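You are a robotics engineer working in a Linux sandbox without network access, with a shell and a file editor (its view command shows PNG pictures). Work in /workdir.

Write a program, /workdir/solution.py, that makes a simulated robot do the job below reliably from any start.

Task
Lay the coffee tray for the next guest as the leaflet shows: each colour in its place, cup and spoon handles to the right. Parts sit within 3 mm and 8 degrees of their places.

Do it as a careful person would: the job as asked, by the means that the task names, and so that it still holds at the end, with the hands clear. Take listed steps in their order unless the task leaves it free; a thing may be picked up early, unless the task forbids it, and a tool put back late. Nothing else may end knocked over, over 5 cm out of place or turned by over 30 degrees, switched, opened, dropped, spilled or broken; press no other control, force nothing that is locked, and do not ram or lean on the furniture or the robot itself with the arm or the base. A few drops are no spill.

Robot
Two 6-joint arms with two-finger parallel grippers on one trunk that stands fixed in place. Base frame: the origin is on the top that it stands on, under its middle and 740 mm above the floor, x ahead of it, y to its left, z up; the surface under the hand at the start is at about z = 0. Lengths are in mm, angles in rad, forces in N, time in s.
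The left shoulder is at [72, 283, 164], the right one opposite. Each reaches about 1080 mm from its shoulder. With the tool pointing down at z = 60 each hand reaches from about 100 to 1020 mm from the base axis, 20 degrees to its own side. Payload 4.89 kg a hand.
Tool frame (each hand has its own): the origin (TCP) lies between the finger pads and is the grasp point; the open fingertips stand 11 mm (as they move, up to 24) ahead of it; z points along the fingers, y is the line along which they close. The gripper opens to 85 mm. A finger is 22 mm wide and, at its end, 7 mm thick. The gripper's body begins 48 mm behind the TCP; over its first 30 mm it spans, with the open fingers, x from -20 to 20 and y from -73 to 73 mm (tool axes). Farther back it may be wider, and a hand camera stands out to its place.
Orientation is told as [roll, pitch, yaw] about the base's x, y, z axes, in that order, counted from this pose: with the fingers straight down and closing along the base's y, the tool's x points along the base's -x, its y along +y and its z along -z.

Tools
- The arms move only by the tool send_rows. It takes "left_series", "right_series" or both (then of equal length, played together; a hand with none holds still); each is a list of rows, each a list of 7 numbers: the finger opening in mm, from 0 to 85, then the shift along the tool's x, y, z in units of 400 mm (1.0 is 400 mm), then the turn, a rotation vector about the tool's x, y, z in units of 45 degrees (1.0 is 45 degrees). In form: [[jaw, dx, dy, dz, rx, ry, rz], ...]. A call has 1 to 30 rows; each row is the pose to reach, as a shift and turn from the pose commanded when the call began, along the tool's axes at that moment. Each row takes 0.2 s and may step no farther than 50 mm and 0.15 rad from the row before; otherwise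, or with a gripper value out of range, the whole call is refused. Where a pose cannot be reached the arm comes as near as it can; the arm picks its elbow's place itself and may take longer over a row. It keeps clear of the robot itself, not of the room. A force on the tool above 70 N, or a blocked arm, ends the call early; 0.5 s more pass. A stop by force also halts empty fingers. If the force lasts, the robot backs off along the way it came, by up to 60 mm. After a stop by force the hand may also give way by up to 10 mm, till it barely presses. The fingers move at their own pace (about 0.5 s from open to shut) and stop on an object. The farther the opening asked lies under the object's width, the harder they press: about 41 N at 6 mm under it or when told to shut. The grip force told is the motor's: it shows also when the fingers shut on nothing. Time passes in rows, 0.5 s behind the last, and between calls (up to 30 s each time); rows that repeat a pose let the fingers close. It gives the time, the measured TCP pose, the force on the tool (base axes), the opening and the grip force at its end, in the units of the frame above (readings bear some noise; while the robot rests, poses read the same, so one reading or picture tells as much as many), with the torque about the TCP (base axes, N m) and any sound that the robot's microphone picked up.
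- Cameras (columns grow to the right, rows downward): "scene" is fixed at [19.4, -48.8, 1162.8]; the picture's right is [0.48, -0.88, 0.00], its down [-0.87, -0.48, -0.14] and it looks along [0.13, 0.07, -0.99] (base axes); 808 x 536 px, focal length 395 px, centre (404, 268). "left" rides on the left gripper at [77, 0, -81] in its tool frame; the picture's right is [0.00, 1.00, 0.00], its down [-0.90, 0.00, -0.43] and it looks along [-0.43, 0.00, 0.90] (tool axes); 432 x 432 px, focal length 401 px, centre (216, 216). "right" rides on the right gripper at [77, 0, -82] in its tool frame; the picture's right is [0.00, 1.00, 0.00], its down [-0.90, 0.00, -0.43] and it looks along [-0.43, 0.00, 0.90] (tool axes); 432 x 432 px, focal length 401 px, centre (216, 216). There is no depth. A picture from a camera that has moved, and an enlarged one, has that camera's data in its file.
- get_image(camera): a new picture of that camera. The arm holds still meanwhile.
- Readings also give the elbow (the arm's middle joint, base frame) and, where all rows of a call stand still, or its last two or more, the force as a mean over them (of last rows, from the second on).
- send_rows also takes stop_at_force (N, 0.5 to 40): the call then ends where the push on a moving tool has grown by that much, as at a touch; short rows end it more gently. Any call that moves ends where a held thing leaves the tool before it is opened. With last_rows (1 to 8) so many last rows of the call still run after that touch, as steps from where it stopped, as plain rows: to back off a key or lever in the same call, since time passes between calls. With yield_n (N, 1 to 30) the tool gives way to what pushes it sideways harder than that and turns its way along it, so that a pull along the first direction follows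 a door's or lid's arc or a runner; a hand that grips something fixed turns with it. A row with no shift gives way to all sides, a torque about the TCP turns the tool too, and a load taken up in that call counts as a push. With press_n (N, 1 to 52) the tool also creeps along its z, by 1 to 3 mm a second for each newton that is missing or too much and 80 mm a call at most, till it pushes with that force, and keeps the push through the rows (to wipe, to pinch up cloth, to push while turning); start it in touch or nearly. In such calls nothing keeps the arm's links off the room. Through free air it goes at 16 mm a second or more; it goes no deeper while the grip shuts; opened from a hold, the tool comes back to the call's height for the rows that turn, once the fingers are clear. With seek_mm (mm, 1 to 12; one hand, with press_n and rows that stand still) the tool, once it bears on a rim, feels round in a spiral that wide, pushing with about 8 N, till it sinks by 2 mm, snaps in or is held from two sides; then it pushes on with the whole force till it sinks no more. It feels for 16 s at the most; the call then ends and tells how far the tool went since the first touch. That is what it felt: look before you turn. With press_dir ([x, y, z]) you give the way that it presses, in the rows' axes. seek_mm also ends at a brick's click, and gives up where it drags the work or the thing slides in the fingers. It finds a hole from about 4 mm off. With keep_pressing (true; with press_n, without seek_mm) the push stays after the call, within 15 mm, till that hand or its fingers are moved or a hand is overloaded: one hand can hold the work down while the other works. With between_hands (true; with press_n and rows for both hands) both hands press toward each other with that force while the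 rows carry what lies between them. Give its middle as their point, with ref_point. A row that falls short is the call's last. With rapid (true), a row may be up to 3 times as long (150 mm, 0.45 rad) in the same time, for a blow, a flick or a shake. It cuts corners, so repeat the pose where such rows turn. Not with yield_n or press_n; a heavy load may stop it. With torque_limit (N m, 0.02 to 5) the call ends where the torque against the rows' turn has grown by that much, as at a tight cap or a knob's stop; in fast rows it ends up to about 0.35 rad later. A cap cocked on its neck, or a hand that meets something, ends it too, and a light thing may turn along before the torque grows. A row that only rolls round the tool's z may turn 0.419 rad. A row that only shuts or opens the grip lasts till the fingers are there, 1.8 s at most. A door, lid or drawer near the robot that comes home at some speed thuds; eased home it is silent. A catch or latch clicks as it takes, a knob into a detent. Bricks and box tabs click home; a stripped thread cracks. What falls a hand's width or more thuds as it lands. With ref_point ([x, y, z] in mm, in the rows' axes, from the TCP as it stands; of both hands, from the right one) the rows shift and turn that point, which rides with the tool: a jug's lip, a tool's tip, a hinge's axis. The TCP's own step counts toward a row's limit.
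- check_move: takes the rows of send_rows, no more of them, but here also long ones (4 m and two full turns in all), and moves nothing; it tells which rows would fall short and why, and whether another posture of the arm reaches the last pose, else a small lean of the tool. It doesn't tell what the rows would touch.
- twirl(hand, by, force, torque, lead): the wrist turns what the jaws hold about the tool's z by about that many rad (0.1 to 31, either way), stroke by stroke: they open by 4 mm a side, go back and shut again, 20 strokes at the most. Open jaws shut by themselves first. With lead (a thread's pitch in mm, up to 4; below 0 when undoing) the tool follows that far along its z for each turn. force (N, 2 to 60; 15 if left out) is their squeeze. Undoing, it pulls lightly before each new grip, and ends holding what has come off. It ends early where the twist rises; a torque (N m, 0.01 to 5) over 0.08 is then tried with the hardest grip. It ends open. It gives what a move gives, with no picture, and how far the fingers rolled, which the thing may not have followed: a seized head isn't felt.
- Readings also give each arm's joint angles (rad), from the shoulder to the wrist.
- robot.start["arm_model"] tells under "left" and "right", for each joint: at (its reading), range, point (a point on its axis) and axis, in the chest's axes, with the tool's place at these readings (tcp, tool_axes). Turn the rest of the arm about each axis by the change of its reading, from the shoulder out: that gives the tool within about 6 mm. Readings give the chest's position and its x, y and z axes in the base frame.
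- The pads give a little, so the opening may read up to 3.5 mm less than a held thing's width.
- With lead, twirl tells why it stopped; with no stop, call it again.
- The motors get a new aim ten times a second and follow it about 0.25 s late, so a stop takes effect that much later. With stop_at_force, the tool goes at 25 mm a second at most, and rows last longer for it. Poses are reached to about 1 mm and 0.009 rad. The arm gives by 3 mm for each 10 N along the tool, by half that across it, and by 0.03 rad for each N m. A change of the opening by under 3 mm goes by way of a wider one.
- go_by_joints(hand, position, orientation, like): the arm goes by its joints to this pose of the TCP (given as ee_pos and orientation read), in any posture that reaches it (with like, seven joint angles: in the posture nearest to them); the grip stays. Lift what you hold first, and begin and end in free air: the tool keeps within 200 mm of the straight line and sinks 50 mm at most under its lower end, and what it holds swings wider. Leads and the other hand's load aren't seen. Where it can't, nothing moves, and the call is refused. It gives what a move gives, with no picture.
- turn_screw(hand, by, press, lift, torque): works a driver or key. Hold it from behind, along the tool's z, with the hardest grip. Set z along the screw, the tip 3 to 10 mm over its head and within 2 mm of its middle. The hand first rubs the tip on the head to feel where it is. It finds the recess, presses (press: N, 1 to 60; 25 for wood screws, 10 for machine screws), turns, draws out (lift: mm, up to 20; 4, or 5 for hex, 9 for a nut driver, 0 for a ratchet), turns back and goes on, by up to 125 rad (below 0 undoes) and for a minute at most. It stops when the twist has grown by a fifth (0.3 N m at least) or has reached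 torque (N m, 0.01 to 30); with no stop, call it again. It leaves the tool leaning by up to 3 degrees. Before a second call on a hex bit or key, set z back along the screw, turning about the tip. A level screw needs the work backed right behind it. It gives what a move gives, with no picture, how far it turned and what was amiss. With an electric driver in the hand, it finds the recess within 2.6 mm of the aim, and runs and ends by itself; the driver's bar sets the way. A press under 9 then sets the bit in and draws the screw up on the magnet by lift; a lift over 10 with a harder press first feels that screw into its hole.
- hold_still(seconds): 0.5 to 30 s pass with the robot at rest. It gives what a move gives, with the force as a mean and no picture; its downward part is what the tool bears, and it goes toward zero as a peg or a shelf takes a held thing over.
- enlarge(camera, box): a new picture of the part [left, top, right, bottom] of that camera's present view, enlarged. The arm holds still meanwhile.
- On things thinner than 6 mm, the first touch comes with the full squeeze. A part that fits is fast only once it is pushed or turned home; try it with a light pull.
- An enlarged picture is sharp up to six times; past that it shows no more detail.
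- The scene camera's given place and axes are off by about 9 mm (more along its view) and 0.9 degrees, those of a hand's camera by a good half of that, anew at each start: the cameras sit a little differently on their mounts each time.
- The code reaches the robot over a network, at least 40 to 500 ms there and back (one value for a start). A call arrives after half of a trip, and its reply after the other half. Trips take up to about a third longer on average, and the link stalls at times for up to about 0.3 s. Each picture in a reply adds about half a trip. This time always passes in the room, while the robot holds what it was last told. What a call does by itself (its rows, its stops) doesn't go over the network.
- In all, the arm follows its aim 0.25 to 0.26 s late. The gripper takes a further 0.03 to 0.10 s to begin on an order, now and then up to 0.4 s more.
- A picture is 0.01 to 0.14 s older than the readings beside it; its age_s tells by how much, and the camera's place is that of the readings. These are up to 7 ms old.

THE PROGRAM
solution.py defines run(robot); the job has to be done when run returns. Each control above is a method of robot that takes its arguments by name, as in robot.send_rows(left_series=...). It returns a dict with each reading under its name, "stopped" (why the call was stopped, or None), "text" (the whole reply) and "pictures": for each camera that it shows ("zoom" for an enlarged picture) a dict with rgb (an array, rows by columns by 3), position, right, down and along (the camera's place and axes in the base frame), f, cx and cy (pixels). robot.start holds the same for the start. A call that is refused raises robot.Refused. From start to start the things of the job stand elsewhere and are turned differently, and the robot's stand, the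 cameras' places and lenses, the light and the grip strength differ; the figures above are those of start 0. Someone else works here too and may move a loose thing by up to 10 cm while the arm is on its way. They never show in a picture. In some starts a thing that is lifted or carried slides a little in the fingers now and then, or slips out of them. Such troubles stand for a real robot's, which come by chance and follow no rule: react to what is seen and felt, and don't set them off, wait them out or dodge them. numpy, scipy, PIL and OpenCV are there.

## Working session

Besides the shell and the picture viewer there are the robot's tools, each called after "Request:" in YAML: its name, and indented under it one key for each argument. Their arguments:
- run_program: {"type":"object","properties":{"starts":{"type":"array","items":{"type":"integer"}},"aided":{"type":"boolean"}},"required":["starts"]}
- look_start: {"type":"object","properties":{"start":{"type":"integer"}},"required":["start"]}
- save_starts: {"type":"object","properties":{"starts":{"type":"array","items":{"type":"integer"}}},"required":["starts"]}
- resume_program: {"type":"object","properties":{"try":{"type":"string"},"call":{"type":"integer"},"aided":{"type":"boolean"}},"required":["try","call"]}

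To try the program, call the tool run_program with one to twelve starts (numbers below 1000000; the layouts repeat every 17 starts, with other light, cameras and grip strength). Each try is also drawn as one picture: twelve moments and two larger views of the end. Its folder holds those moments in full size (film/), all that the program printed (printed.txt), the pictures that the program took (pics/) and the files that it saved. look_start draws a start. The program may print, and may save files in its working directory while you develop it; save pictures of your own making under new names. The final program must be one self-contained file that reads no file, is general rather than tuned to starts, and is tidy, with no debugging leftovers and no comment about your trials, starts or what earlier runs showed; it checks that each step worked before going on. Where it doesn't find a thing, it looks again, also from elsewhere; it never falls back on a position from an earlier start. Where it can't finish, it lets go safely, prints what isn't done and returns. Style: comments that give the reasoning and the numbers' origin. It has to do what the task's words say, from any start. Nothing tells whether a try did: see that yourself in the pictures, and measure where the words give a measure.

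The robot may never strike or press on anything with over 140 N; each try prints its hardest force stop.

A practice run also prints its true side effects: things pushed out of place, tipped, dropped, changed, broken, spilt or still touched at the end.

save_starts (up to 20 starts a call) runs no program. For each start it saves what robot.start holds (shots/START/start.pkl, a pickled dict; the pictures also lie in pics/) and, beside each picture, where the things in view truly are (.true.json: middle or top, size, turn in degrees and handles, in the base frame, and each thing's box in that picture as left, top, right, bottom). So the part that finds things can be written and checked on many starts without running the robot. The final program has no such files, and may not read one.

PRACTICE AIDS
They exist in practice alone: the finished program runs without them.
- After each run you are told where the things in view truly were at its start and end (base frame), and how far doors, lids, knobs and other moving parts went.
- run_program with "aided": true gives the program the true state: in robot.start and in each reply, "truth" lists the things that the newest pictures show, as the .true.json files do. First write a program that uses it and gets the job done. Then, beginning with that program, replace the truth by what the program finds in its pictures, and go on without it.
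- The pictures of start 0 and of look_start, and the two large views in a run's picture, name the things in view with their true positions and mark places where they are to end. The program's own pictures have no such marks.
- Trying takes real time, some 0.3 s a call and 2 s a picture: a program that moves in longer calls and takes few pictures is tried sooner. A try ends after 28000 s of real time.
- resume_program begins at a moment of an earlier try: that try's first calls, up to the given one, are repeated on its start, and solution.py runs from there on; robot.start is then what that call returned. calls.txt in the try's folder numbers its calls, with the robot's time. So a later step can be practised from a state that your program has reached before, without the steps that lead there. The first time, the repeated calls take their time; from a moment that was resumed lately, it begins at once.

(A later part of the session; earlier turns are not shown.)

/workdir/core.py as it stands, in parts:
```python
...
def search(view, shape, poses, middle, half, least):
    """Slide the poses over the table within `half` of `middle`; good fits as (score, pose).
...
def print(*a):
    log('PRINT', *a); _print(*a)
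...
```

Request:
run_program:
  starts: [142,143,144,145,146,147,148,149,150,151,152,153]
  aided: false

```text
start 142: the program ran to its end; ended at 688 s after 399 calls; force stops 0; side effects: none; picture: runs/034_start142/film.png
truly, at the start (base frame, mm): tea packet middle [328.0, -290.0, 38.0], turned -90.0 degrees; tea packet middle [373.0, -290.0, 38.0], turned -90.0 degrees; tea packet middle [283.0, -290.0, 38.0], turned -90.0 degrees; coffee capsule middle [309.0, -429.0, 15.0], turned 147.0 degrees; coffee capsule middle [213.0, -231.0, 15.0], turned -139.0 degrees; coffee capsule middle [134.0, 31.0, 15.0], turned -110.0 degrees; milk pot middle [-8.0, -160.0, 14.0], turned 101.0 degrees; milk pot middle [581.0, -216.0, 14.0], turned -65.0 degrees; sugar pot middle [428.0, 286.0, 22.0], turned -110.0 degrees; sugar pot lid middle [556.0, 364.0, 14.0], turned -155.0 degrees; espresso cup middle [321.0, 330.0, 28.0], turned 26.0 degrees; espresso cup middle [358.0, 452.0, 28.0], turned -105.0 degrees; espresso spoon middle [207.0, 313.0, 15.0], turned -90.0 degrees; espresso spoon middle [243.0, 313.0, 15.0], turned -90.0 degrees; leaflet middle [580.0, 46.0, 133.0], turned -90.0 degrees; coffee tray middle [306.0, 40.0, 19.0], turned -90.0 degrees
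truly, at the end (base frame, mm): coffee capsule middle [318.0, 128.0, 24.0], turned -94.0 degrees; coffee capsule middle [319.0, 24.0, 24.0], turned -3.0 degrees; milk pot middle [303.0, -44.0, 23.0], turned 41.0 degrees; milk pot middle [304.0, -100.0, 23.0], turned -65.0 degrees; sugar pot middle [372.0, -84.0, 31.0], turned -158.0 degrees; sugar pot lid middle [372.0, -84.0, 60.0], turned 145.0 degrees; espresso cup middle [244.0, 159.0, 37.0], turned -90.0 degrees; espresso cup middle [244.0, 64.0, 37.0], turned -90.0 degrees; espresso spoon middle [254.0, -66.0, 28.0], turned -90.0 degrees; espresso spoon middle [220.0, -66.0, 28.0], turned -90.0 degrees; opal tube middle [348.0, 775.0, 45.0], turned -90.0 degrees
The tray is laid.
real 1111 cpu 112 views 81 rss 241

start 143: the program ran to its end; ended at 738 s after 403 calls; force stops 0; side effects: none; picture: runs/034_start143/film.png
truly, at the start (base frame, mm): tea packet middle [378.0, -290.0, 38.0], turned -90.0 degrees; tea packet middle [423.0, -290.0, 38.0], turned -90.0 degrees; tea packet middle [333.0, -290.0, 38.0], turned -90.0 degrees; coffee capsule middle [179.0, -119.0, 15.0], turned 27.0 degrees; coffee capsule middle [92.0, -162.0, 15.0], turned -157.0 degrees; coffee capsule middle [444.0, -199.0, 15.0], turned -79.0 degrees; coffee capsule middle [522.0, -304.0, 15.0], turned 85.0 degrees; milk pot middle [103.0, -250.0, 14.0], turned -39.0 degrees; milk pot middle [435.0, -394.0, 14.0], turned -68.0 degrees; sugar pot middle [185.0, 200.0, 22.0], turned 5.0 degrees; sugar pot lid middle [238.0, 427.0, 14.0], turned -6.0 degrees; espresso cup middle [399.0, 322.0, 28.0], turned 57.0 degrees; espresso cup middle [525.0, 454.0, 28.0], turned -160.0 degrees; espresso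 spoon middle [257.0, 313.0, 15.0], turned -90.0 degrees; espresso spoon middle [293.0, 313.0, 15.0], turned -90.0 degrees; leaflet middle [610.0, 113.0, 133.0], turned -92.0 degrees
truly, at the end (base frame, mm): tea packet middle [439.0, 167.0, 52.0], turned -89.0 degrees; tea packet middle [439.0, 96.0, 52.0], turned -90.0 degrees; tea packet middle [439.0, 24.0, 52.0], turned -90.0 degrees; coffee capsule middle [368.0, 180.0, 24.0], turned 12.0 degrees; coffee capsule middle [369.0, 127.0, 24.0], turned 173.0 degrees; coffee capsule middle [368.0, 77.0, 24.0], turned -50.0 degrees; coffee capsule middle [369.0, 23.0, 24.0], turned 154.0 degrees; milk pot middle [354.0, -45.0, 23.0], turned -84.0 degrees; milk pot middle [354.0, -100.0, 23.0], turned -23.0 degrees; sugar pot middle [421.0, -85.0, 31.0], turned 6.0 degrees; sugar pot lid middle [421.0, -85.0, 60.0], turned -51.0 degrees; espresso cup middle [295.0, 159.0, 37.0], turned -90.0 degrees; espresso cup middle [294.0, 64.0, 37.0], turned -90.0 degrees; espresso spoon middle [305.0, -68.0, 28.0], turned -90.0 degrees; espresso spoon middle [271.0, -67.0, 28.0], turned -90.0 degrees
The tray is laid.
real 1123 cpu 102 views 84 rss 236

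start 144: the program ran to its end; ended at 825 s after 410 calls; force stops 0; side effects: none; picture: runs/034_start144/film.png
truly, at the start (base frame, mm): tea packet middle [378.0, -240.0, 38.0], turned -90.0 degrees; tea packet middle [423.0, -240.0, 38.0], turned -90.0 degrees; tea packet middle [333.0, -240.0, 38.0], turned -90.0 degrees; coffee capsule middle [264.0, -243.0, 15.0], turned -34.0 degrees; coffee capsule middle [81.0, -223.0, 15.0], turned 38.0 degrees; coffee capsule middle [519.0, -211.0, 15.0], turned 68.0 degrees; coffee capsule middle [238.0, -360.0, 15.0], turned -116.0 degrees; milk pot middle [239.0, -171.0, 14.0], turned -148.0 degrees; milk pot middle [166.0, -78.0, 14.0], turned 22.0 degrees; sugar pot middle [475.0, 355.0, 22.0], turned -70.0 degrees; espresso cup middle [379.0, 404.0, 28.0], turned 97.0 degrees; espresso cup middle [533.0, 490.0, 28.0], turned 1.0 degrees; espresso spoon middle [257.0, 363.0, 15.0], turned -90.0 degrees; espresso spoon middle [293.0, 363.0, 15.0], turned -90.0 degrees; leaflet middle [629.0, 52.0, 133.0], turned -90.0 degrees; coffee tray middle [356.0, 90.0, 19.0], turned -90.0 degrees
truly, at the end (base frame, mm): tea packet middle [439.0, 219.0, 52.0], turned -90.0 degrees; tea packet middle [437.0, 145.0, 52.0], turned -90.0 degrees; tea packet middle [438.0, 74.0, 52.0], turned -90.0 degrees; coffee capsule middle [367.0, 230.0, 24.0], turned -19.0 degrees; coffee capsule middle [367.0, 178.0, 24.0], turned 38.0 degrees; coffee capsule middle [367.0, 126.0, 24.0], turned 98.0 degrees; coffee capsule middle [368.0, 74.0, 24.0], turned -38.0 degrees; milk pot middle [353.0, -50.0, 23.0], turned -165.0 degrees; milk pot middle [354.0, 5.0, 23.0], turned -9.0 degrees; sugar pot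 middle [423.0, -35.0, 31.0], turned -100.0 degrees; sugar pot lid middle [422.0, -35.0, 60.0], turned 112.0 degrees; espresso cup middle [294.0, 209.0, 37.0], turned -90.0 degrees; espresso cup middle [294.0, 114.0, 37.0], turned -90.0 degrees; espresso spoon middle [304.0, -17.0, 28.0], turned -90.0 degrees; espresso spoon middle [271.0, -17.0, 28.0], turned -91.0 degrees
The tray is laid.
real 1198 cpu 112 views 87 rss 238

start 145: the program ran to its end; ended at 684 s after 382 calls; force stops 0; side effects: none; picture: runs/034_start145/film.png
truly, at the start (base frame, mm): tea packet middle [328.0, -840.0, 38.0], turned -90.0 degrees; tea packet middle [373.0, -840.0, 38.0], turned -90.0 degrees; tea packet middle [283.0, -840.0, 38.0], turned -90.0 degrees; coffee capsule middle [245.0, -1016.0, 15.0], turned 65.0 degrees; coffee capsule middle [322.0, -955.0, 15.0], turned -126.0 degrees; coffee capsule middle [463.0, -925.0, 15.0], turned 43.0 degrees; coffee capsule middle [466.0, -815.0, 15.0], turned -25.0 degrees; milk pot middle [59.0, -609.0, 14.0], turned 112.0 degrees; milk pot middle [59.0, -849.0, 14.0], turned 112.0 degrees; sugar pot lid middle [565.0, -170.0, 14.0], turned 20.0 degrees; espresso cup middle [330.0, -265.0, 28.0], turned -88.0 degrees; espresso cup middle [272.0, -117.0, 28.0], turned -100.0 degrees; espresso spoon middle [207.0, -237.0, 15.0], turned -90.0 degrees; espresso spoon middle [243.0, -237.0, 15.0], turned -90.0 degrees; leaflet middle [537.0, -519.0, 133.0], turned -89.0 degrees; lamp shade middle [388.0, 75.0, 54.0], turned -90.0 degrees
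truly, at the end (base frame, mm): tea packet middle [387.0, -381.0, 52.0], turned -90.0 degrees; tea packet middle [386.0, -453.0, 52.0], turned -90.0 degrees; tea packet middle [386.0, -524.0, 52.0], turned -90.0 degrees; coffee capsule middle [316.0, -369.0, 24.0], turned 156.0 degrees; coffee capsule middle [317.0, -421.0, 24.0], turned -110.0 degrees; coffee capsule middle [317.0, -472.0, 24.0], turned 43.0 degrees; coffee capsule middle [316.0, -525.0, 24.0], turned -25.0 degrees; milk pot middle [302.0, -593.0, 23.0], turned 172.0 degrees; milk pot middle [302.0, -648.0, 23.0], turned 66.0 degrees; sugar pot middle [371.0, -633.0, 31.0], turned -68.0 degrees; sugar pot lid middle [372.0, -633.0, 60.0], turned -41.0 degrees; espresso cup middle [243.0, -484.0, 37.0], turned -89.0 degrees; espresso cup middle [242.0, -389.0, 37.0], turned -89.0 degrees; espresso spoon middle [252.0, -615.0, 28.0], turned -90.0 degrees; espresso spoon middle [220.0, -615.0, 28.0], turned -90.0 degrees
The tray is laid.
real 1075 cpu 73 views 76 rss 214

start 146: the program ran to its end; ended at 627 s after 390 calls; force stops 0; side effects: none; picture: runs/034_start146/film.png
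truly, at the start (base frame, mm): tea packet middle [328.0, -340.0, 38.0], turned -90.0 degrees; tea packet middle [373.0, -340.0, 38.0], turned -90.0 degrees; coffee capsule middle [10.0, -213.0, 15.0], turned 18.0 degrees; coffee capsule middle [496.0, -372.0, 15.0], turned 106.0 degrees; coffee capsule middle [456.0, -456.0, 15.0], turned -152.0 degrees; milk pot middle [435.0, -247.0, 14.0], turned -14.0 degrees; milk pot middle [535.0, -282.0, 14.0], turned -84.0 degrees; sugar pot middle [214.0, 429.0, 22.0], turned -111.0 degrees; sugar pot lid middle [570.0, 367.0, 14.0], turned -107.0 degrees; espresso cup middle [326.0, 233.0, 28.0], turned -88.0 degrees; espresso cup middle [325.0, 354.0, 28.0], turned -64.0 degrees; espresso spoon middle [207.0, 263.0, 15.0], turned -90.0 degrees; espresso spoon middle [243.0, 263.0, 15.0], turned -90.0 degrees; leaflet middle [551.0, 38.0, 133.0], turned -85.0 degrees; coffee tray middle [306.0, -10.0, 19.0], turned -90.0 degrees
truly, at the end (base frame, mm): tea packet middle [388.0, 119.0, 52.0], turned -90.0 degrees; tea packet middle [387.0, 46.0, 52.0], turned -90.0 degrees; tea packet middle [388.0, -25.0, 52.0], turned -90.0 degrees; coffee capsule middle [318.0, 130.0, 24.0], turned -42.0 degrees; coffee capsule middle [318.0, 78.0, 24.0], turned 165.0 degrees; coffee capsule middle [319.0, 27.0, 24.0], turned -92.0 degrees; coffee capsule middle [318.0, -26.0, 24.0], turned 44.0 degrees; milk pot middle [302.0, -95.0, 23.0], turned 1.0 degrees; milk pot middle [303.0, -150.0, 23.0], turned -54.0 degrees; sugar pot middle [372.0, -135.0, 31.0], turned -141.0 degrees; sugar pot lid middle [371.0, -135.0, 60.0], turned -167.0 degrees; espresso cup middle [244.0, 14.0, 37.0], turned -90.0 degrees; espresso cup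 middle [243.0, 109.0, 37.0], turned -90.0 degrees; espresso spoon middle [254.0, -116.0, 28.0], turned -90.0 degrees; espresso spoon middle [221.0, -116.0, 28.0], turned -90.0 degrees; light bulb middle [228.0, 725.0, 36.0], turned -90.0 degrees
The tray is laid.
real 988 cpu 95 views 80 rss 241

start 147: the program ran to its end; ended at 668 s after 410 calls; force stops 0; side effects: none; picture: runs/034_start147/film.png
truly, at the start (base frame, mm): tea packet middle [378.0, -290.0, 38.0], turned -90.0 degrees; tea packet middle [423.0, -290.0, 38.0], turned -90.0 degrees; tea packet middle [333.0, -290.0, 38.0], turned -90.0 degrees; coffee capsule middle [266.0, -428.0, 15.0], turned -60.0 degrees; coffee capsule middle [491.0, -406.0, 15.0], turned 118.0 degrees; coffee capsule middle [121.0, -95.0, 15.0], turned -90.0 degrees; coffee capsule middle [122.0, -253.0, 15.0], turned -98.0 degrees; milk pot middle [493.0, -257.0, 14.0], turned 41.0 degrees; milk pot middle [182.0, -129.0, 14.0], turned -102.0 degrees; sugar pot middle [524.0, 331.0, 22.0], turned -140.0 degrees; sugar pot lid middle [542.0, 446.0, 14.0], turned 19.0 degrees; espresso cup middle [372.0, 315.0, 28.0], turned -104.0 degrees; espresso cup middle [435.0, 454.0, 28.0], turned 145.0 degrees; espresso spoon middle [257.0, 313.0, 15.0], turned -90.0 degrees; espresso spoon middle [293.0, 313.0, 15.0], turned -90.0 degrees; leaflet middle [601.0, 43.0, 133.0], turned -93.0 degrees
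truly, at the end (base frame, mm): tea packet middle [438.0, 167.0, 52.0], turned -90.0 degrees; tea packet middle [438.0, 95.0, 52.0], turned -90.0 degrees; tea packet middle [438.0, 23.0, 52.0], turned -90.0 degrees; coffee capsule middle [368.0, 180.0, 24.0], turned 31.0 degrees; coffee capsule middle [367.0, 128.0, 24.0], turned 180.0 degrees; coffee capsule middle [368.0, 76.0, 24.0], turned -112.0 degrees; coffee capsule middle [368.0, 24.0, 24.0], turned -106.0 degrees; milk pot middle [352.0, -99.0, 23.0], turned 71.0 degrees; milk pot middle [352.0, -45.0, 23.0], turned -118.0 degrees; sugar pot middle [421.0, -85.0, 31.0], turned 172.0 degrees; sugar pot lid middle [421.0, -85.0, 60.0], turned -42.0 degrees; espresso cup middle [294.0, 159.0, 37.0], turned -90.0 degrees; espresso cup middle [294.0, 64.0, 37.0], turned -90.0 degrees; espresso spoon middle [305.0, -67.0, 28.0], turned -90.0 degrees; espresso spoon middle [271.0, -67.0, 28.0], turned -90.0 degrees; light bulb middle [278.0, 775.0, 36.0], turned -90.0 degrees
The tray is laid.
real 1090 cpu 109 views 85 rss 237

start 148: the program ran to its end; ended at 710 s after 387 calls; force stops 0; side effects: none; picture: runs/034_start148/film.png
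truly, at the start (base frame, mm): tea packet middle [378.0, -390.0, 38.0], turned -90.0 degrees; tea packet middle [423.0, -390.0, 38.0], turned -90.0 degrees; tea packet middle [333.0, -390.0, 38.0], turned -90.0 degrees; coffee capsule middle [521.0, -407.0, 15.0], turned -95.0 degrees; coffee capsule middle [178.0, -529.0, 15.0], turned -148.0 degrees; coffee capsule middle [512.0, -470.0, 15.0], turned 101.0 degrees; milk pot middle [130.0, -42.0, 14.0], turned 11.0 degrees; milk pot middle [304.0, -499.0, 14.0], turned -115.0 degrees; sugar pot middle [153.0, 253.0, 22.0], turned -47.0 degrees; sugar pot lid middle [551.0, 261.0, 14.0], turned -136.0 degrees; espresso cup middle [437.0, 197.0, 28.0], turned -67.0 degrees; espresso cup middle [234.0, 367.0, 28.0], turned 148.0 degrees; espresso spoon middle [257.0, 213.0, 15.0], turned -90.0 degrees; espresso spoon middle [293.0, 213.0, 15.0], turned -90.0 degrees; leaflet middle [614.0, -126.0, 133.0], turned -90.0 degrees; coffee tray middle [356.0, -60.0, 19.0], turned -90.0 degrees
truly, at the end (base frame, mm): tea packet middle [438.0, 65.0, 52.0], turned -91.0 degrees; tea packet middle [437.0, -7.0, 52.0], turned -91.0 degrees; tea packet middle [436.0, -78.0, 52.0], turned -90.0 degrees; coffee capsule middle [368.0, 79.0, 24.0], turned -37.0 degrees; coffee capsule middle [368.0, 26.0, 24.0], turned -30.0 degrees; coffee capsule middle [366.0, -26.0, 24.0], turned 146.0 degrees; coffee capsule middle [367.0, -78.0, 24.0], turned 30.0 degrees; milk pot middle [351.0, -146.0, 23.0], turned -20.0 degrees; milk pot middle [350.0, -201.0, 23.0], turned -41.0 degrees; sugar pot middle [420.0, -188.0, 31.0], turned -46.0 degrees; sugar pot lid middle [421.0, -188.0, 60.0], turned 177.0 degrees; espresso cup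 middle [292.0, -37.0, 37.0], turned -90.0 degrees; espresso cup middle [293.0, 58.0, 37.0], turned -91.0 degrees; espresso spoon middle [301.0, -167.0, 28.0], turned -90.0 degrees; espresso spoon middle [268.0, -168.0, 28.0], turned -90.0 degrees
The tray is laid.
real 1131 cpu 95 views 78 rss 242

start 149: the program ran to its end; ended at 675 s after 392 calls; force stops 0; side effects: none; picture: runs/034_start149/film.png
truly, at the start (base frame, mm): tea packet middle [378.0, -390.0, 38.0], turned -90.0 degrees; tea packet middle [423.0, -390.0, 38.0], turned -90.0 degrees; tea packet middle [333.0, -390.0, 38.0], turned -90.0 degrees; coffee capsule middle [393.0, -481.0, 15.0], turned 84.0 degrees; coffee capsule middle [444.0, -311.0, 15.0], turned -68.0 degrees; coffee capsule middle [562.0, -449.0, 15.0], turned -166.0 degrees; coffee capsule middle [262.0, -319.0, 15.0], turned -139.0 degrees; milk pot middle [538.0, -369.0, 14.0], turned -71.0 degrees; milk pot middle [185.0, -224.0, 14.0], turned -85.0 degrees; sugar pot middle [88.0, 101.0, 22.0], turned -49.0 degrees; sugar pot lid middle [489.0, 271.0, 14.0], turned 37.0 degrees; espresso cup middle [391.0, 210.0, 28.0], turned -76.0 degrees; espresso cup middle [298.0, 384.0, 28.0], turned -177.0 degrees; espresso spoon middle [257.0, 213.0, 15.0], turned -90.0 degrees; espresso spoon middle [293.0, 213.0, 15.0], turned -90.0 degrees; coffee tray middle [356.0, -60.0, 19.0], turned -90.0 degrees
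truly, at the end (base frame, mm): tea packet middle [437.0, 68.0, 52.0], turned -90.0 degrees; tea packet middle [438.0, -4.0, 52.0], turned -90.0 degrees; tea packet middle [438.0, -76.0, 52.0], turned -90.0 degrees; coffee capsule middle [368.0, 80.0, 24.0], turned 160.0 degrees; coffee capsule middle [367.0, 27.0, 24.0], turned -23.0 degrees; coffee capsule middle [368.0, -24.0, 24.0], turned -106.0 degrees; coffee capsule middle [367.0, -76.0, 24.0], turned -79.0 degrees; milk pot middle [354.0, -200.0, 23.0], turned -11.0 degrees; milk pot middle [353.0, -145.0, 23.0], turned -100.0 degrees; sugar pot middle [422.0, -186.0, 31.0], turned -19.0 degrees; sugar pot lid middle [421.0, -186.0, 60.0], turned -8.0 degrees; espresso cup middle [294.0, -36.0, 37.0], turned -90.0 degrees; espresso cup middle [294.0, 59.0, 37.0], turned -90.0 degrees; espresso spoon middle [304.0, -167.0, 28.0], turned -90.0 degrees; espresso spoon middle [270.0, -166.0, 28.0], turned -90.0 degrees; light bulb middle [278.0, 675.0, 36.0], turned -90.0 degrees
The tray is laid.
real 1031 cpu 97 views 80 rss 239

start 150: the program ran to its end; ended at 669 s after 408 calls; force stops 0; side effects: none; picture: runs/034_start150/film.png
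truly, at the start (base frame, mm): tea packet middle [378.0, -290.0, 38.0], turned -90.0 degrees; tea packet middle [423.0, -290.0, 38.0], turned -90.0 degrees; tea packet middle [333.0, -290.0, 38.0], turned -90.0 degrees; coffee capsule middle [163.0, -47.0, 15.0], turned 77.0 degrees; coffee capsule middle [190.0, -119.0, 15.0], turned 30.0 degrees; coffee capsule middle [451.0, -200.0, 15.0], turned 106.0 degrees; milk pot middle [93.0, -90.0, 14.0], turned -4.0 degrees; milk pot middle [177.0, -200.0, 14.0], turned 133.0 degrees; sugar pot middle [434.0, 308.0, 22.0], turned -91.0 degrees; sugar pot lid middle [579.0, 321.0, 14.0], turned -95.0 degrees; espresso cup middle [361.0, 303.0, 28.0], turned -94.0 degrees; espresso cup middle [545.0, 461.0, 28.0], turned 144.0 degrees; espresso spoon middle [257.0, 313.0, 15.0], turned -90.0 degrees; espresso spoon middle [293.0, 313.0, 15.0], turned -90.0 degrees; leaflet middle [594.0, 42.0, 133.0], turned -91.0 degrees; coffee tray middle [356.0, 40.0, 19.0], turned -90.0 degrees
truly, at the end (base frame, mm): tea packet middle [438.0, 167.0, 52.0], turned -90.0 degrees; tea packet middle [438.0, 95.0, 52.0], turned -90.0 degrees; tea packet middle [438.0, 23.0, 52.0], turned -90.0 degrees; coffee capsule middle [368.0, 180.0, 24.0], turned 62.0 degrees; coffee capsule middle [369.0, 127.0, 24.0], turned 29.0 degrees; coffee capsule middle [367.0, 75.0, 24.0], turned 136.0 degrees; coffee capsule middle [367.0, 24.0, 24.0], turned 62.0 degrees; milk pot middle [353.0, -45.0, 23.0], turned -75.0 degrees; milk pot middle [352.0, -99.0, 23.0], turned 118.0 degrees; sugar pot middle [421.0, -85.0, 31.0], turned -137.0 degrees; sugar pot lid middle [422.0, -84.0, 60.0], turned -140.0 degrees; espresso cup middle [294.0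, 159.0, 37.0], turned -90.0 degrees; espresso cup middle [293.0, 64.0, 37.0], turned -91.0 degrees; espresso spoon middle [304.0, -67.0, 28.0], turned -90.0 degrees; espresso spoon middle [271.0, -67.0, 28.0], turned -90.0 degrees
The tray is laid.
real 1125 cpu 120 views 84 rss 235

start 151: the program ran to its end; ended at 750 s after 414 calls; force stops 0; side effects: none; picture: runs/034_start151/film.png
truly, at the start (base frame, mm): tea packet middle [278.0, -290.0, 38.0], turned -90.0 degrees; tea packet middle [323.0, -290.0, 38.0], turned -90.0 degrees; tea packet middle [233.0, -290.0, 38.0], turned -90.0 degrees; coffee capsule middle [462.0, -252.0, 15.0], turned 56.0 degrees; coffee capsule middle [161.0, -261.0, 15.0], turned -18.0 degrees; coffee capsule middle [377.0, -425.0, 15.0], turned -29.0 degrees; coffee capsule middle [401.0, -320.0, 15.0], turned -90.0 degrees; milk pot middle [72.0, -210.0, 14.0], turned -125.0 degrees; sugar pot middle [445.0, 382.0, 22.0], turned 163.0 degrees; espresso cup middle [311.0, 304.0, 28.0], turned -114.0 degrees; espresso cup middle [203.0, 438.0, 28.0], turned 61.0 degrees; espresso spoon middle [157.0, 313.0, 15.0], turned -90.0 degrees; espresso spoon middle [193.0, 313.0, 15.0], turned -90.0 degrees; leaflet middle [508.0, 26.0, 133.0], turned -91.0 degrees; coffee tray middle [256.0, 40.0, 19.0], turned -90.0 degrees
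truly, at the end (base frame, mm): tea packet middle [337.0, 166.0, 52.0], turned -90.0 degrees; tea packet middle [338.0, 95.0, 52.0], turned -90.0 degrees; tea packet middle [337.0, 24.0, 52.0], turned -90.0 degrees; coffee capsule middle [267.0, 180.0, 24.0], turned 101.0 degrees; coffee capsule middle [267.0, 128.0, 24.0], turned 11.0 degrees; coffee capsule middle [266.0, 76.0, 24.0], turned 30.0 degrees; coffee capsule middle [267.0, 24.0, 24.0], turned -43.0 degrees; milk pot middle [253.0, -46.0, 23.0], turned -170.0 degrees; milk pot middle [251.0, -101.0, 23.0], turned -63.0 degrees; sugar pot middle [320.0, -85.0, 31.0], turned 95.0 degrees; sugar pot lid middle [319.0, -86.0, 60.0], turned 132.0 degrees; espresso cup middle [193.0, 63.0, 37.0], turned -90.0 degrees; espresso cup middle [193.0, 159.0, 37.0], turned -90.0 degrees; espresso spoon middle [203.0, -67.0, 28.0], turned -90.0 degrees; espresso spoon middle [170.0, -67.0, 28.0], turned -90.0 degrees
The tray is laid.
real 1202 cpu 107 views 88 rss 240

start 152: the program ran to its end; ended at 772 s after 410 calls; force stops 0; side effects: none; picture: runs/034_start152/film.png
truly, at the start (base frame, mm): tea packet middle [378.0, -340.0, 38.0], turned -90.0 degrees; tea packet middle [423.0, -340.0, 38.0], turned -90.0 degrees; tea packet middle [333.0, -340.0, 38.0], turned -90.0 degrees; coffee capsule middle [528.0, -348.0, 15.0], turned 94.0 degrees; coffee capsule middle [244.0, -258.0, 15.0], turned 38.0 degrees; coffee capsule middle [99.0, -40.0, 15.0], turned -7.0 degrees; milk pot middle [236.0, -429.0, 14.0], turned 97.0 degrees; milk pot middle [391.0, -471.0, 14.0], turned -93.0 degrees; sugar pot middle [161.0, 155.0, 22.0], turned 85.0 degrees; sugar pot lid middle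 [528.0, 342.0, 14.0], turned -156.0 degrees; espresso cup middle [394.0, 253.0, 28.0], turned 86.0 degrees; espresso cup middle [392.0, 376.0, 28.0], turned -56.0 degrees; espresso spoon middle [257.0, 263.0, 15.0], turned -90.0 degrees; espresso spoon middle [293.0, 263.0, 15.0], turned -90.0 degrees; leaflet middle [592.0, 26.0, 133.0], turned -92.0 degrees; coffee tray middle [356.0, -10.0, 19.0], turned -90.0 degrees
truly, at the end (base frame, mm): tea packet middle [438.0, 118.0, 52.0], turned -90.0 degrees; tea packet middle [438.0, 46.0, 52.0], turned -90.0 degrees; tea packet middle [438.0, -27.0, 52.0], turned -90.0 degrees; coffee capsule middle [367.0, 131.0, 24.0], turned 139.0 degrees; coffee capsule middle [367.0, 78.0, 24.0], turned 142.0 degrees; coffee capsule middle [368.0, 26.0, 24.0], turned 83.0 degrees; coffee capsule middle [367.0, -25.0, 24.0], turned -68.0 degrees; milk pot middle [352.0, -95.0, 23.0], turned 126.0 degrees; milk pot middle [353.0, -149.0, 23.0], turned -55.0 degrees; sugar pot middle [421.0, -135.0, 31.0], turned 100.0 degrees; sugar pot lid middle [421.0, -134.0, 60.0], turned 159.0 degrees; espresso cup middle [294.0, 14.0, 37.0], turned -89.0 degrees; espresso cup middle [294.0, 109.0, 37.0], turned -90.0 degrees; espresso spoon middle [304.0, -116.0, 28.0], turned -90.0 degrees; espresso spoon middle [271.0, -117.0, 28.0], turned -90.0 degrees
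The tray is laid.
real 1176 cpu 111 views 83 rss 240

start 153: the program ran to its end; ended at 712 s after 401 calls; force stops 0; side effects: none; picture: runs/034_start153/film.png
truly, at the start (base frame, mm): tea packet middle [328.0, -240.0, 38.0], turned -90.0 degrees; tea packet middle [373.0, -240.0, 38.0], turned -90.0 degrees; tea packet middle [283.0, -240.0, 38.0], turned -90.0 degrees; coffee capsule middle [3.0, -271.0, 15.0], turned -12.0 degrees; coffee capsule middle [427.0, -286.0, 15.0], turned -105.0 degrees; coffee capsule middle [194.0, -186.0, 15.0], turned 5.0 degrees; milk pot middle [170.0, -253.0, 14.0], turned -43.0 degrees; milk pot middle [316.0, -344.0, 14.0], turned -136.0 degrees; sugar pot middle [3.0, 207.0, 22.0], turned -48.0 degrees; sugar pot lid middle [454.0, 467.0, 14.0], turned -20.0 degrees; espresso cup middle [401.0, 358.0, 28.0], turned -53.0 degrees; espresso cup middle [343.0, 495.0, 28.0], turned 109.0 degrees; espresso spoon middle [207.0, 363.0, 15.0], turned -90.0 degrees; espresso spoon middle [243.0, 363.0, 15.0], turned -90.0 degrees; leaflet middle [584.0, 119.0, 133.0], turned -90.0 degrees; coffee tray middle [306.0, 90.0, 19.0], turned -90.0 degrees
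truly, at the end (base frame, mm): tea packet middle [389.0, 147.0, 52.0], turned -90.0 degrees; tea packet middle [388.0, 74.0, 52.0], turned -90.0 degrees; coffee capsule middle [319.0, 179.0, 24.0], turned -61.0 degrees; coffee capsule middle [319.0, 126.0, 24.0], turned 4.0 degrees; coffee capsule middle [319.0, 74.0, 24.0], turned -3.0 degrees; milk pot middle [304.0, 5.0, 23.0], turned -58.0 degrees; milk pot middle [303.0, -50.0, 23.0], turned -105.0 degrees; sugar pot middle [372.0, -35.0, 31.0], turned -7.0 degrees; sugar pot lid middle [372.0, -34.0, 60.0], turned -79.0 degrees; espresso cup middle [244.0, 114.0, 37.0], turned -90.0 degrees; espresso cup middle [244.0, 209.0, 37.0], turned -90.0 degrees; espresso spoon middle [254.0, -15.0, 28.0], turned -90.0 degrees; espresso spoon middle [221.0, -17.0, 28.0], turned -90.0 degrees; light bulb middle [228.0, 825.0, 36.0], turned -90.0 degrees; opal tube middle [348.0, 825.0, 45.0], turned -90.0 degrees
The tray is laid.
real 1131 cpu 112 views 83 rss 240
```

```bash
cd /workdir && cat > t65.py <<'EOF'
import re,glob,numpy as np,collections
np.set_printoptions(precision=1,suppress=True)
ev=[]
for d in sorted(glob.glob('runs/02[5-7]_*')+glob.glob('runs/034_*')):
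    cur=None;e=None
    for l in open(d+'/dev.txt'):
        v=lambda k=0:np.array(re.findall(r'\[(.*?)\]',l)[k].replace(',',' ').split(),float)
        m=re.search(r'== ([a-z ]+?)( \d)?$',l.strip())
        if m: cur=m.group(1);e=None
        if ' over [' in l: over=v()
        if ' down ' in l and 'set down' not in l: e=dict(d=d[9:],k=cur,over=over,down=v(),seek=None,moved=0);ev.append(e)
        if ' seek [' in l and e: e['seek']=v()
        if 'TRAY MOVED' in l and e: e['moved']=np.hypot(*v())
        if ' laid ' in l and e: e['laid']=v();e=None
by=collections.defaultdict(list)
for e in ev: by[e['k']].append(e)
for k,es in by.items():
    s=[e for e in es if e['seek'] is not None];o=[e for e in es if e['seek'] is None]
    print(k,len(es),'seeks',len(s),'off ok %.2f'%np.mean([np.hypot(*e['down'][:2]) for e in o]),'off at miss %.2f'%np.mean([np.hypot(*e['down'][:2]) for e in s] or [0]),'moved>1.5:',sum(e['moved']>1.5 for e in s),'/ without seek',sum(e['moved']>1.5 for e in o))
s=[e for e in ev if e['seek'] is not None]
off=np.array([np.hypot(*e['down'][:2]) for e in ev]);miss=np.array([e['seek'] is not None for e in ev])
for a,b in((0,.4),(.4,.7),(.7,1),(1,1.3),(1.3,9)):
    m=(off>=a)&(off<b);print(a,b,m.sum(),'%.2f'%miss[m].mean())
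for e in s:
    if e['moved']>1.2: print(e['d'],e['k'],e['over'],e['down'],e['seek'],'%.1f'%e['moved'])
EOF
python3 t65.py; python3 sm.py 6 runs/034_* | grep -v "held\|^$" | cut -c1-120
```

```text
tea packet 126 seeks 24 off ok 0.68 off at miss 0.92 moved>1.5: 5 / without seek 0
capsule 167 seeks 55 off ok 0.65 off at miss 0.97 moved>1.5: 2 / without seek 0
milk pot 84 seeks 1 off ok 0.65 off at miss 1.90 moved>1.5: 0 / without seek 0
sugar pot 42 seeks 9 off ok 0.62 off at miss 0.80 moved>1.5: 5 / without seek 0
lid 42 seeks 0 off ok 0.72 off at miss 0.00 moved>1.5: 0 / without seek 0
cup 84 seeks 3 off ok 0.57 off at miss 0.96 moved>1.5: 0 / without seek 0
spoon 84 seeks 10 off ok 0.66 off at miss 1.36 moved>1.5: 0 / without seek 0
0 0.4 144 0.06
0.4 0.7 212 0.10
0.7 1 148 0.22
1 1.3 85 0.21
1.3 9 40 0.55
start102 tea packet [-0.   0.9 20.6] [ 0.4  0.7 16.2] [-1.1 -3.3 -0.7] 1.7
start103 tea packet [ 0.3 -0.4 20.5] [-0.1 -0.7 11.3] [ 1.2 -5.3 -0. ] 4.3
start107 tea packet [ 0.8  0.1 20.8] [ 0.3 -0.1 15.8] [ 1.1 -3.6  1.8] 1.9
start111 tea packet [-0.9 -0.8 19.6] [-0.9 -0.2 15.4] [ 1.4  3.1 -0.2] 1.9
start111 sugar pot [ 0.4 -0.3 11.7] [ 0.2 -0.2  8.7] [-2.3  0.6  0.1] 1.8
start113 sugar pot [-0.1  1.2 11. ] [-0.7  0.7  5.8] [-0.1  2.8 -1. ] 3.4
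start121 sugar pot [-0.6  0.5 10.8] [ 0.2 -0.3  7. ] [-2.6  0.3 -0.4] 1.9
start128 capsule [-0.4  0.1 10.5] [-0.1 -0.5  9.1] [-1.   2.  -0.7] 2.4
start141 capsule [ 0.7  0.1 11. ] [0.2 0.9 5.1] [-3.  -2.5 -0.6] 2.9
start145 sugar pot [-0.   0.8 10.6] [-0.   0.1  9.2] [-1.1  1.2 -0. ] 2.7
start148 tea packet [ 0.1  0.3 21.5] [ 0.7 -0.4 16. ] [ 0.6 -3.  -0.3] 2.4
start148 sugar pot [-0.   0.  11.5] [0.9 0.1 7.9] [-0.9 -0.1 -0.3] 1.6
##### runs/034_start142 setup 127.7 end 687.5 seeks 3 refused 0
cap2| 293.1 laid capsule 2 40 0.94 0.31 [ 0.6 -0.54] 0.0
##### runs/034_start143 setup 137.0 end 737.8 seeks 1 refused 0
cap4| 368.1 close 46 0.0 0.0 [ 522.02 -303.43 0. ] [0. 0.] -90.0
cap4| 368.1 MISHAP! it is not where it was seen
cap4| 373.9 seen 47 capsule 0.91 [ 537.44 -391.19]
mil2| 461.4 tray 0.54 [0.33 0.08] -0.13
##### runs/034_start144 setup 178.1 end 824.7 seeks 2 refused 0
sugt| 562.3 tray 0.53 [-0.36 0.49] -0.01
##### runs/034_start145 setup 90.9 end 683.8 seeks 8 refused 0
sugt| 463.5 TRAY MOVED [-1.65 2.08] 0.06
##### runs/034_start146 setup 117.8 end 626.7 seeks 0 refused 0
##### runs/034_start147 setup 111.5 end 668.3 seeks 4 refused 0
cap2| 273.5 laid capsule 2 41 0.96 0.1 [-0.65 -0.09] 0.0
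cap3| 292.7 MISHAP! it slipped out of the fingers
cap3| 297.6 lead 45 0.86 [365.87 73.07 23.3 ] 180
cap3| 315.0 examined 46 47 0.91 [367.52 75.3 9.5 ] [ 0. -0. 0.]
##### runs/034_start148 setup 123.0 end 709.5 seeks 3 refused 0
tea2| 204.0 TRAY MOVED [-0.35 -2.36] -0.32
sugt| 503.4 TRAY MOVED [-1.4 0.71] -0.26
##### runs/034_start149 setup 120.7 end 675.2 seeks 2 refused 0
##### runs/034_start150 setup 110.1 end 668.7 seeks 2 refused 0
tea3| 193.9 laid tea packet 3 36 0.9 0.32 [ 0.07 -0.83] -0.2
mil1| 344.2 close 49 0.0 0.0 [ 93.45 -90.55 0. ] [0. 0.] -90.0
mil1| 344.2 MISHAP! it is not where it was seen
mil1| 348.8 seen 50 milk pot 0.82 [ 92.89 -36.48]
##### runs/034_start151 setup 146.6 end 749.7 seeks 3 refused 0
mil2| 472.8 laid milk pot 2 58 0.99 0.9 [-1.83 -1.11] 0.0
... 2 more
##### runs/034_start152 setup 130.5 end 771.5 seeks 4 refused 0
tea3| 231.3 laid tea packet 3 34 0.85 0.22 [ 0.16 -0.33] 0.6
mil2| 444.8 close 51 0.0 0.0 [ 391.18 -471.09 0. ] [0. 0.] -90.0
mil2| 444.8 MISHAP! it is not where it was seen
mil2| 450.7 seen 52 milk pot 0.77 [ 331.66 -434.05]
##### runs/034_start153 setup 141.9 end 711.9 seeks 0 refused 0
tea2| 185.3 close 31 0.9 0.84 [ 372.14 -240.13 5. ] [-8.64 -1.38] -89.9
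spo1| 650.6 laid spoon 1 71 0.94 0.78 [-0.53 1.91] -0.1
```

```bash
cd /workdir && ls && wc -l src/*.py && cat build.sh final.sh
```

```text
a.out
b.out
ba.npy
ba.py
build.sh
ck.py
core.py
dv.py
e1.py
e2.py
e3.py
e4.py
ed.py
feat.pkl
final.py
final.sh
final_prev.py
leaf.py
mont.py
o1.txt
o2.txt
pics
prof.py
prof2.py
runs
shots
slips.py
sm.py
solution.py
src
src_old
src_v2
src_v3
start0
t1.py
t10.py
t11.py
t12.py
t13.py
t14.py
t15.py
t16.py
t17.py
t18.py
t19.py
t2.py
t20.py
t21.py
t22.py
t23.py
t24.py
t25.py
t26.py
t27.py
t28.py
t29.py
t3.py
t30.py
t31.py
t32.py
t33.py
t34.py
t4.py
t40.py
t41.py
t42.py
t43.py
t44.py
t5.out
t5.py
t50.py
t51.py
t52.py
t53.py
t54.py
t55.py
t56.py
t57.py
t58.py
t59.py
t6.py
t60.py
t61.py
t62.py
t63.py
t64.py
t65.py
t7.py
t8.py
t9.py
tints.pkl
v
vis.py
x10.py
x2.py
x3.py
x4.py
x5.py
x6.py
x7.py
x8.py
x9.py
xlib.py
   136 src/a_head.py
   179 src/b_things.py
   543 src/c_vision.py
   389 src/d_arm.py
   899 src/e_job.py
   123 src/e_job0.py
   111 src/z_dev.py
  2380 total
cd /workdir
cat src/a_head.py src/b_things.py src/c_vision.py src/d_arm.py src/e_job.py src/z_dev.py > core.py
cp core.py solution.py
python3 -c "import core"
if [ -n "$1" ]; then python3 -c "
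import pickle,base64
L=pickle.load(open('$1/log.pkl','rb'))
open('solution.py','a').write('_RESUME=(%d,%r)\\n'%($2,base64.b64encode(L['states'][$2])))"; fi
cd /workdir
cat src/a_head.py src/b_things.py src/c_vision.py src/d_arm.py src/e_job.py | grep -v '^ *log(' > final.py
python3 -c "import final"
```

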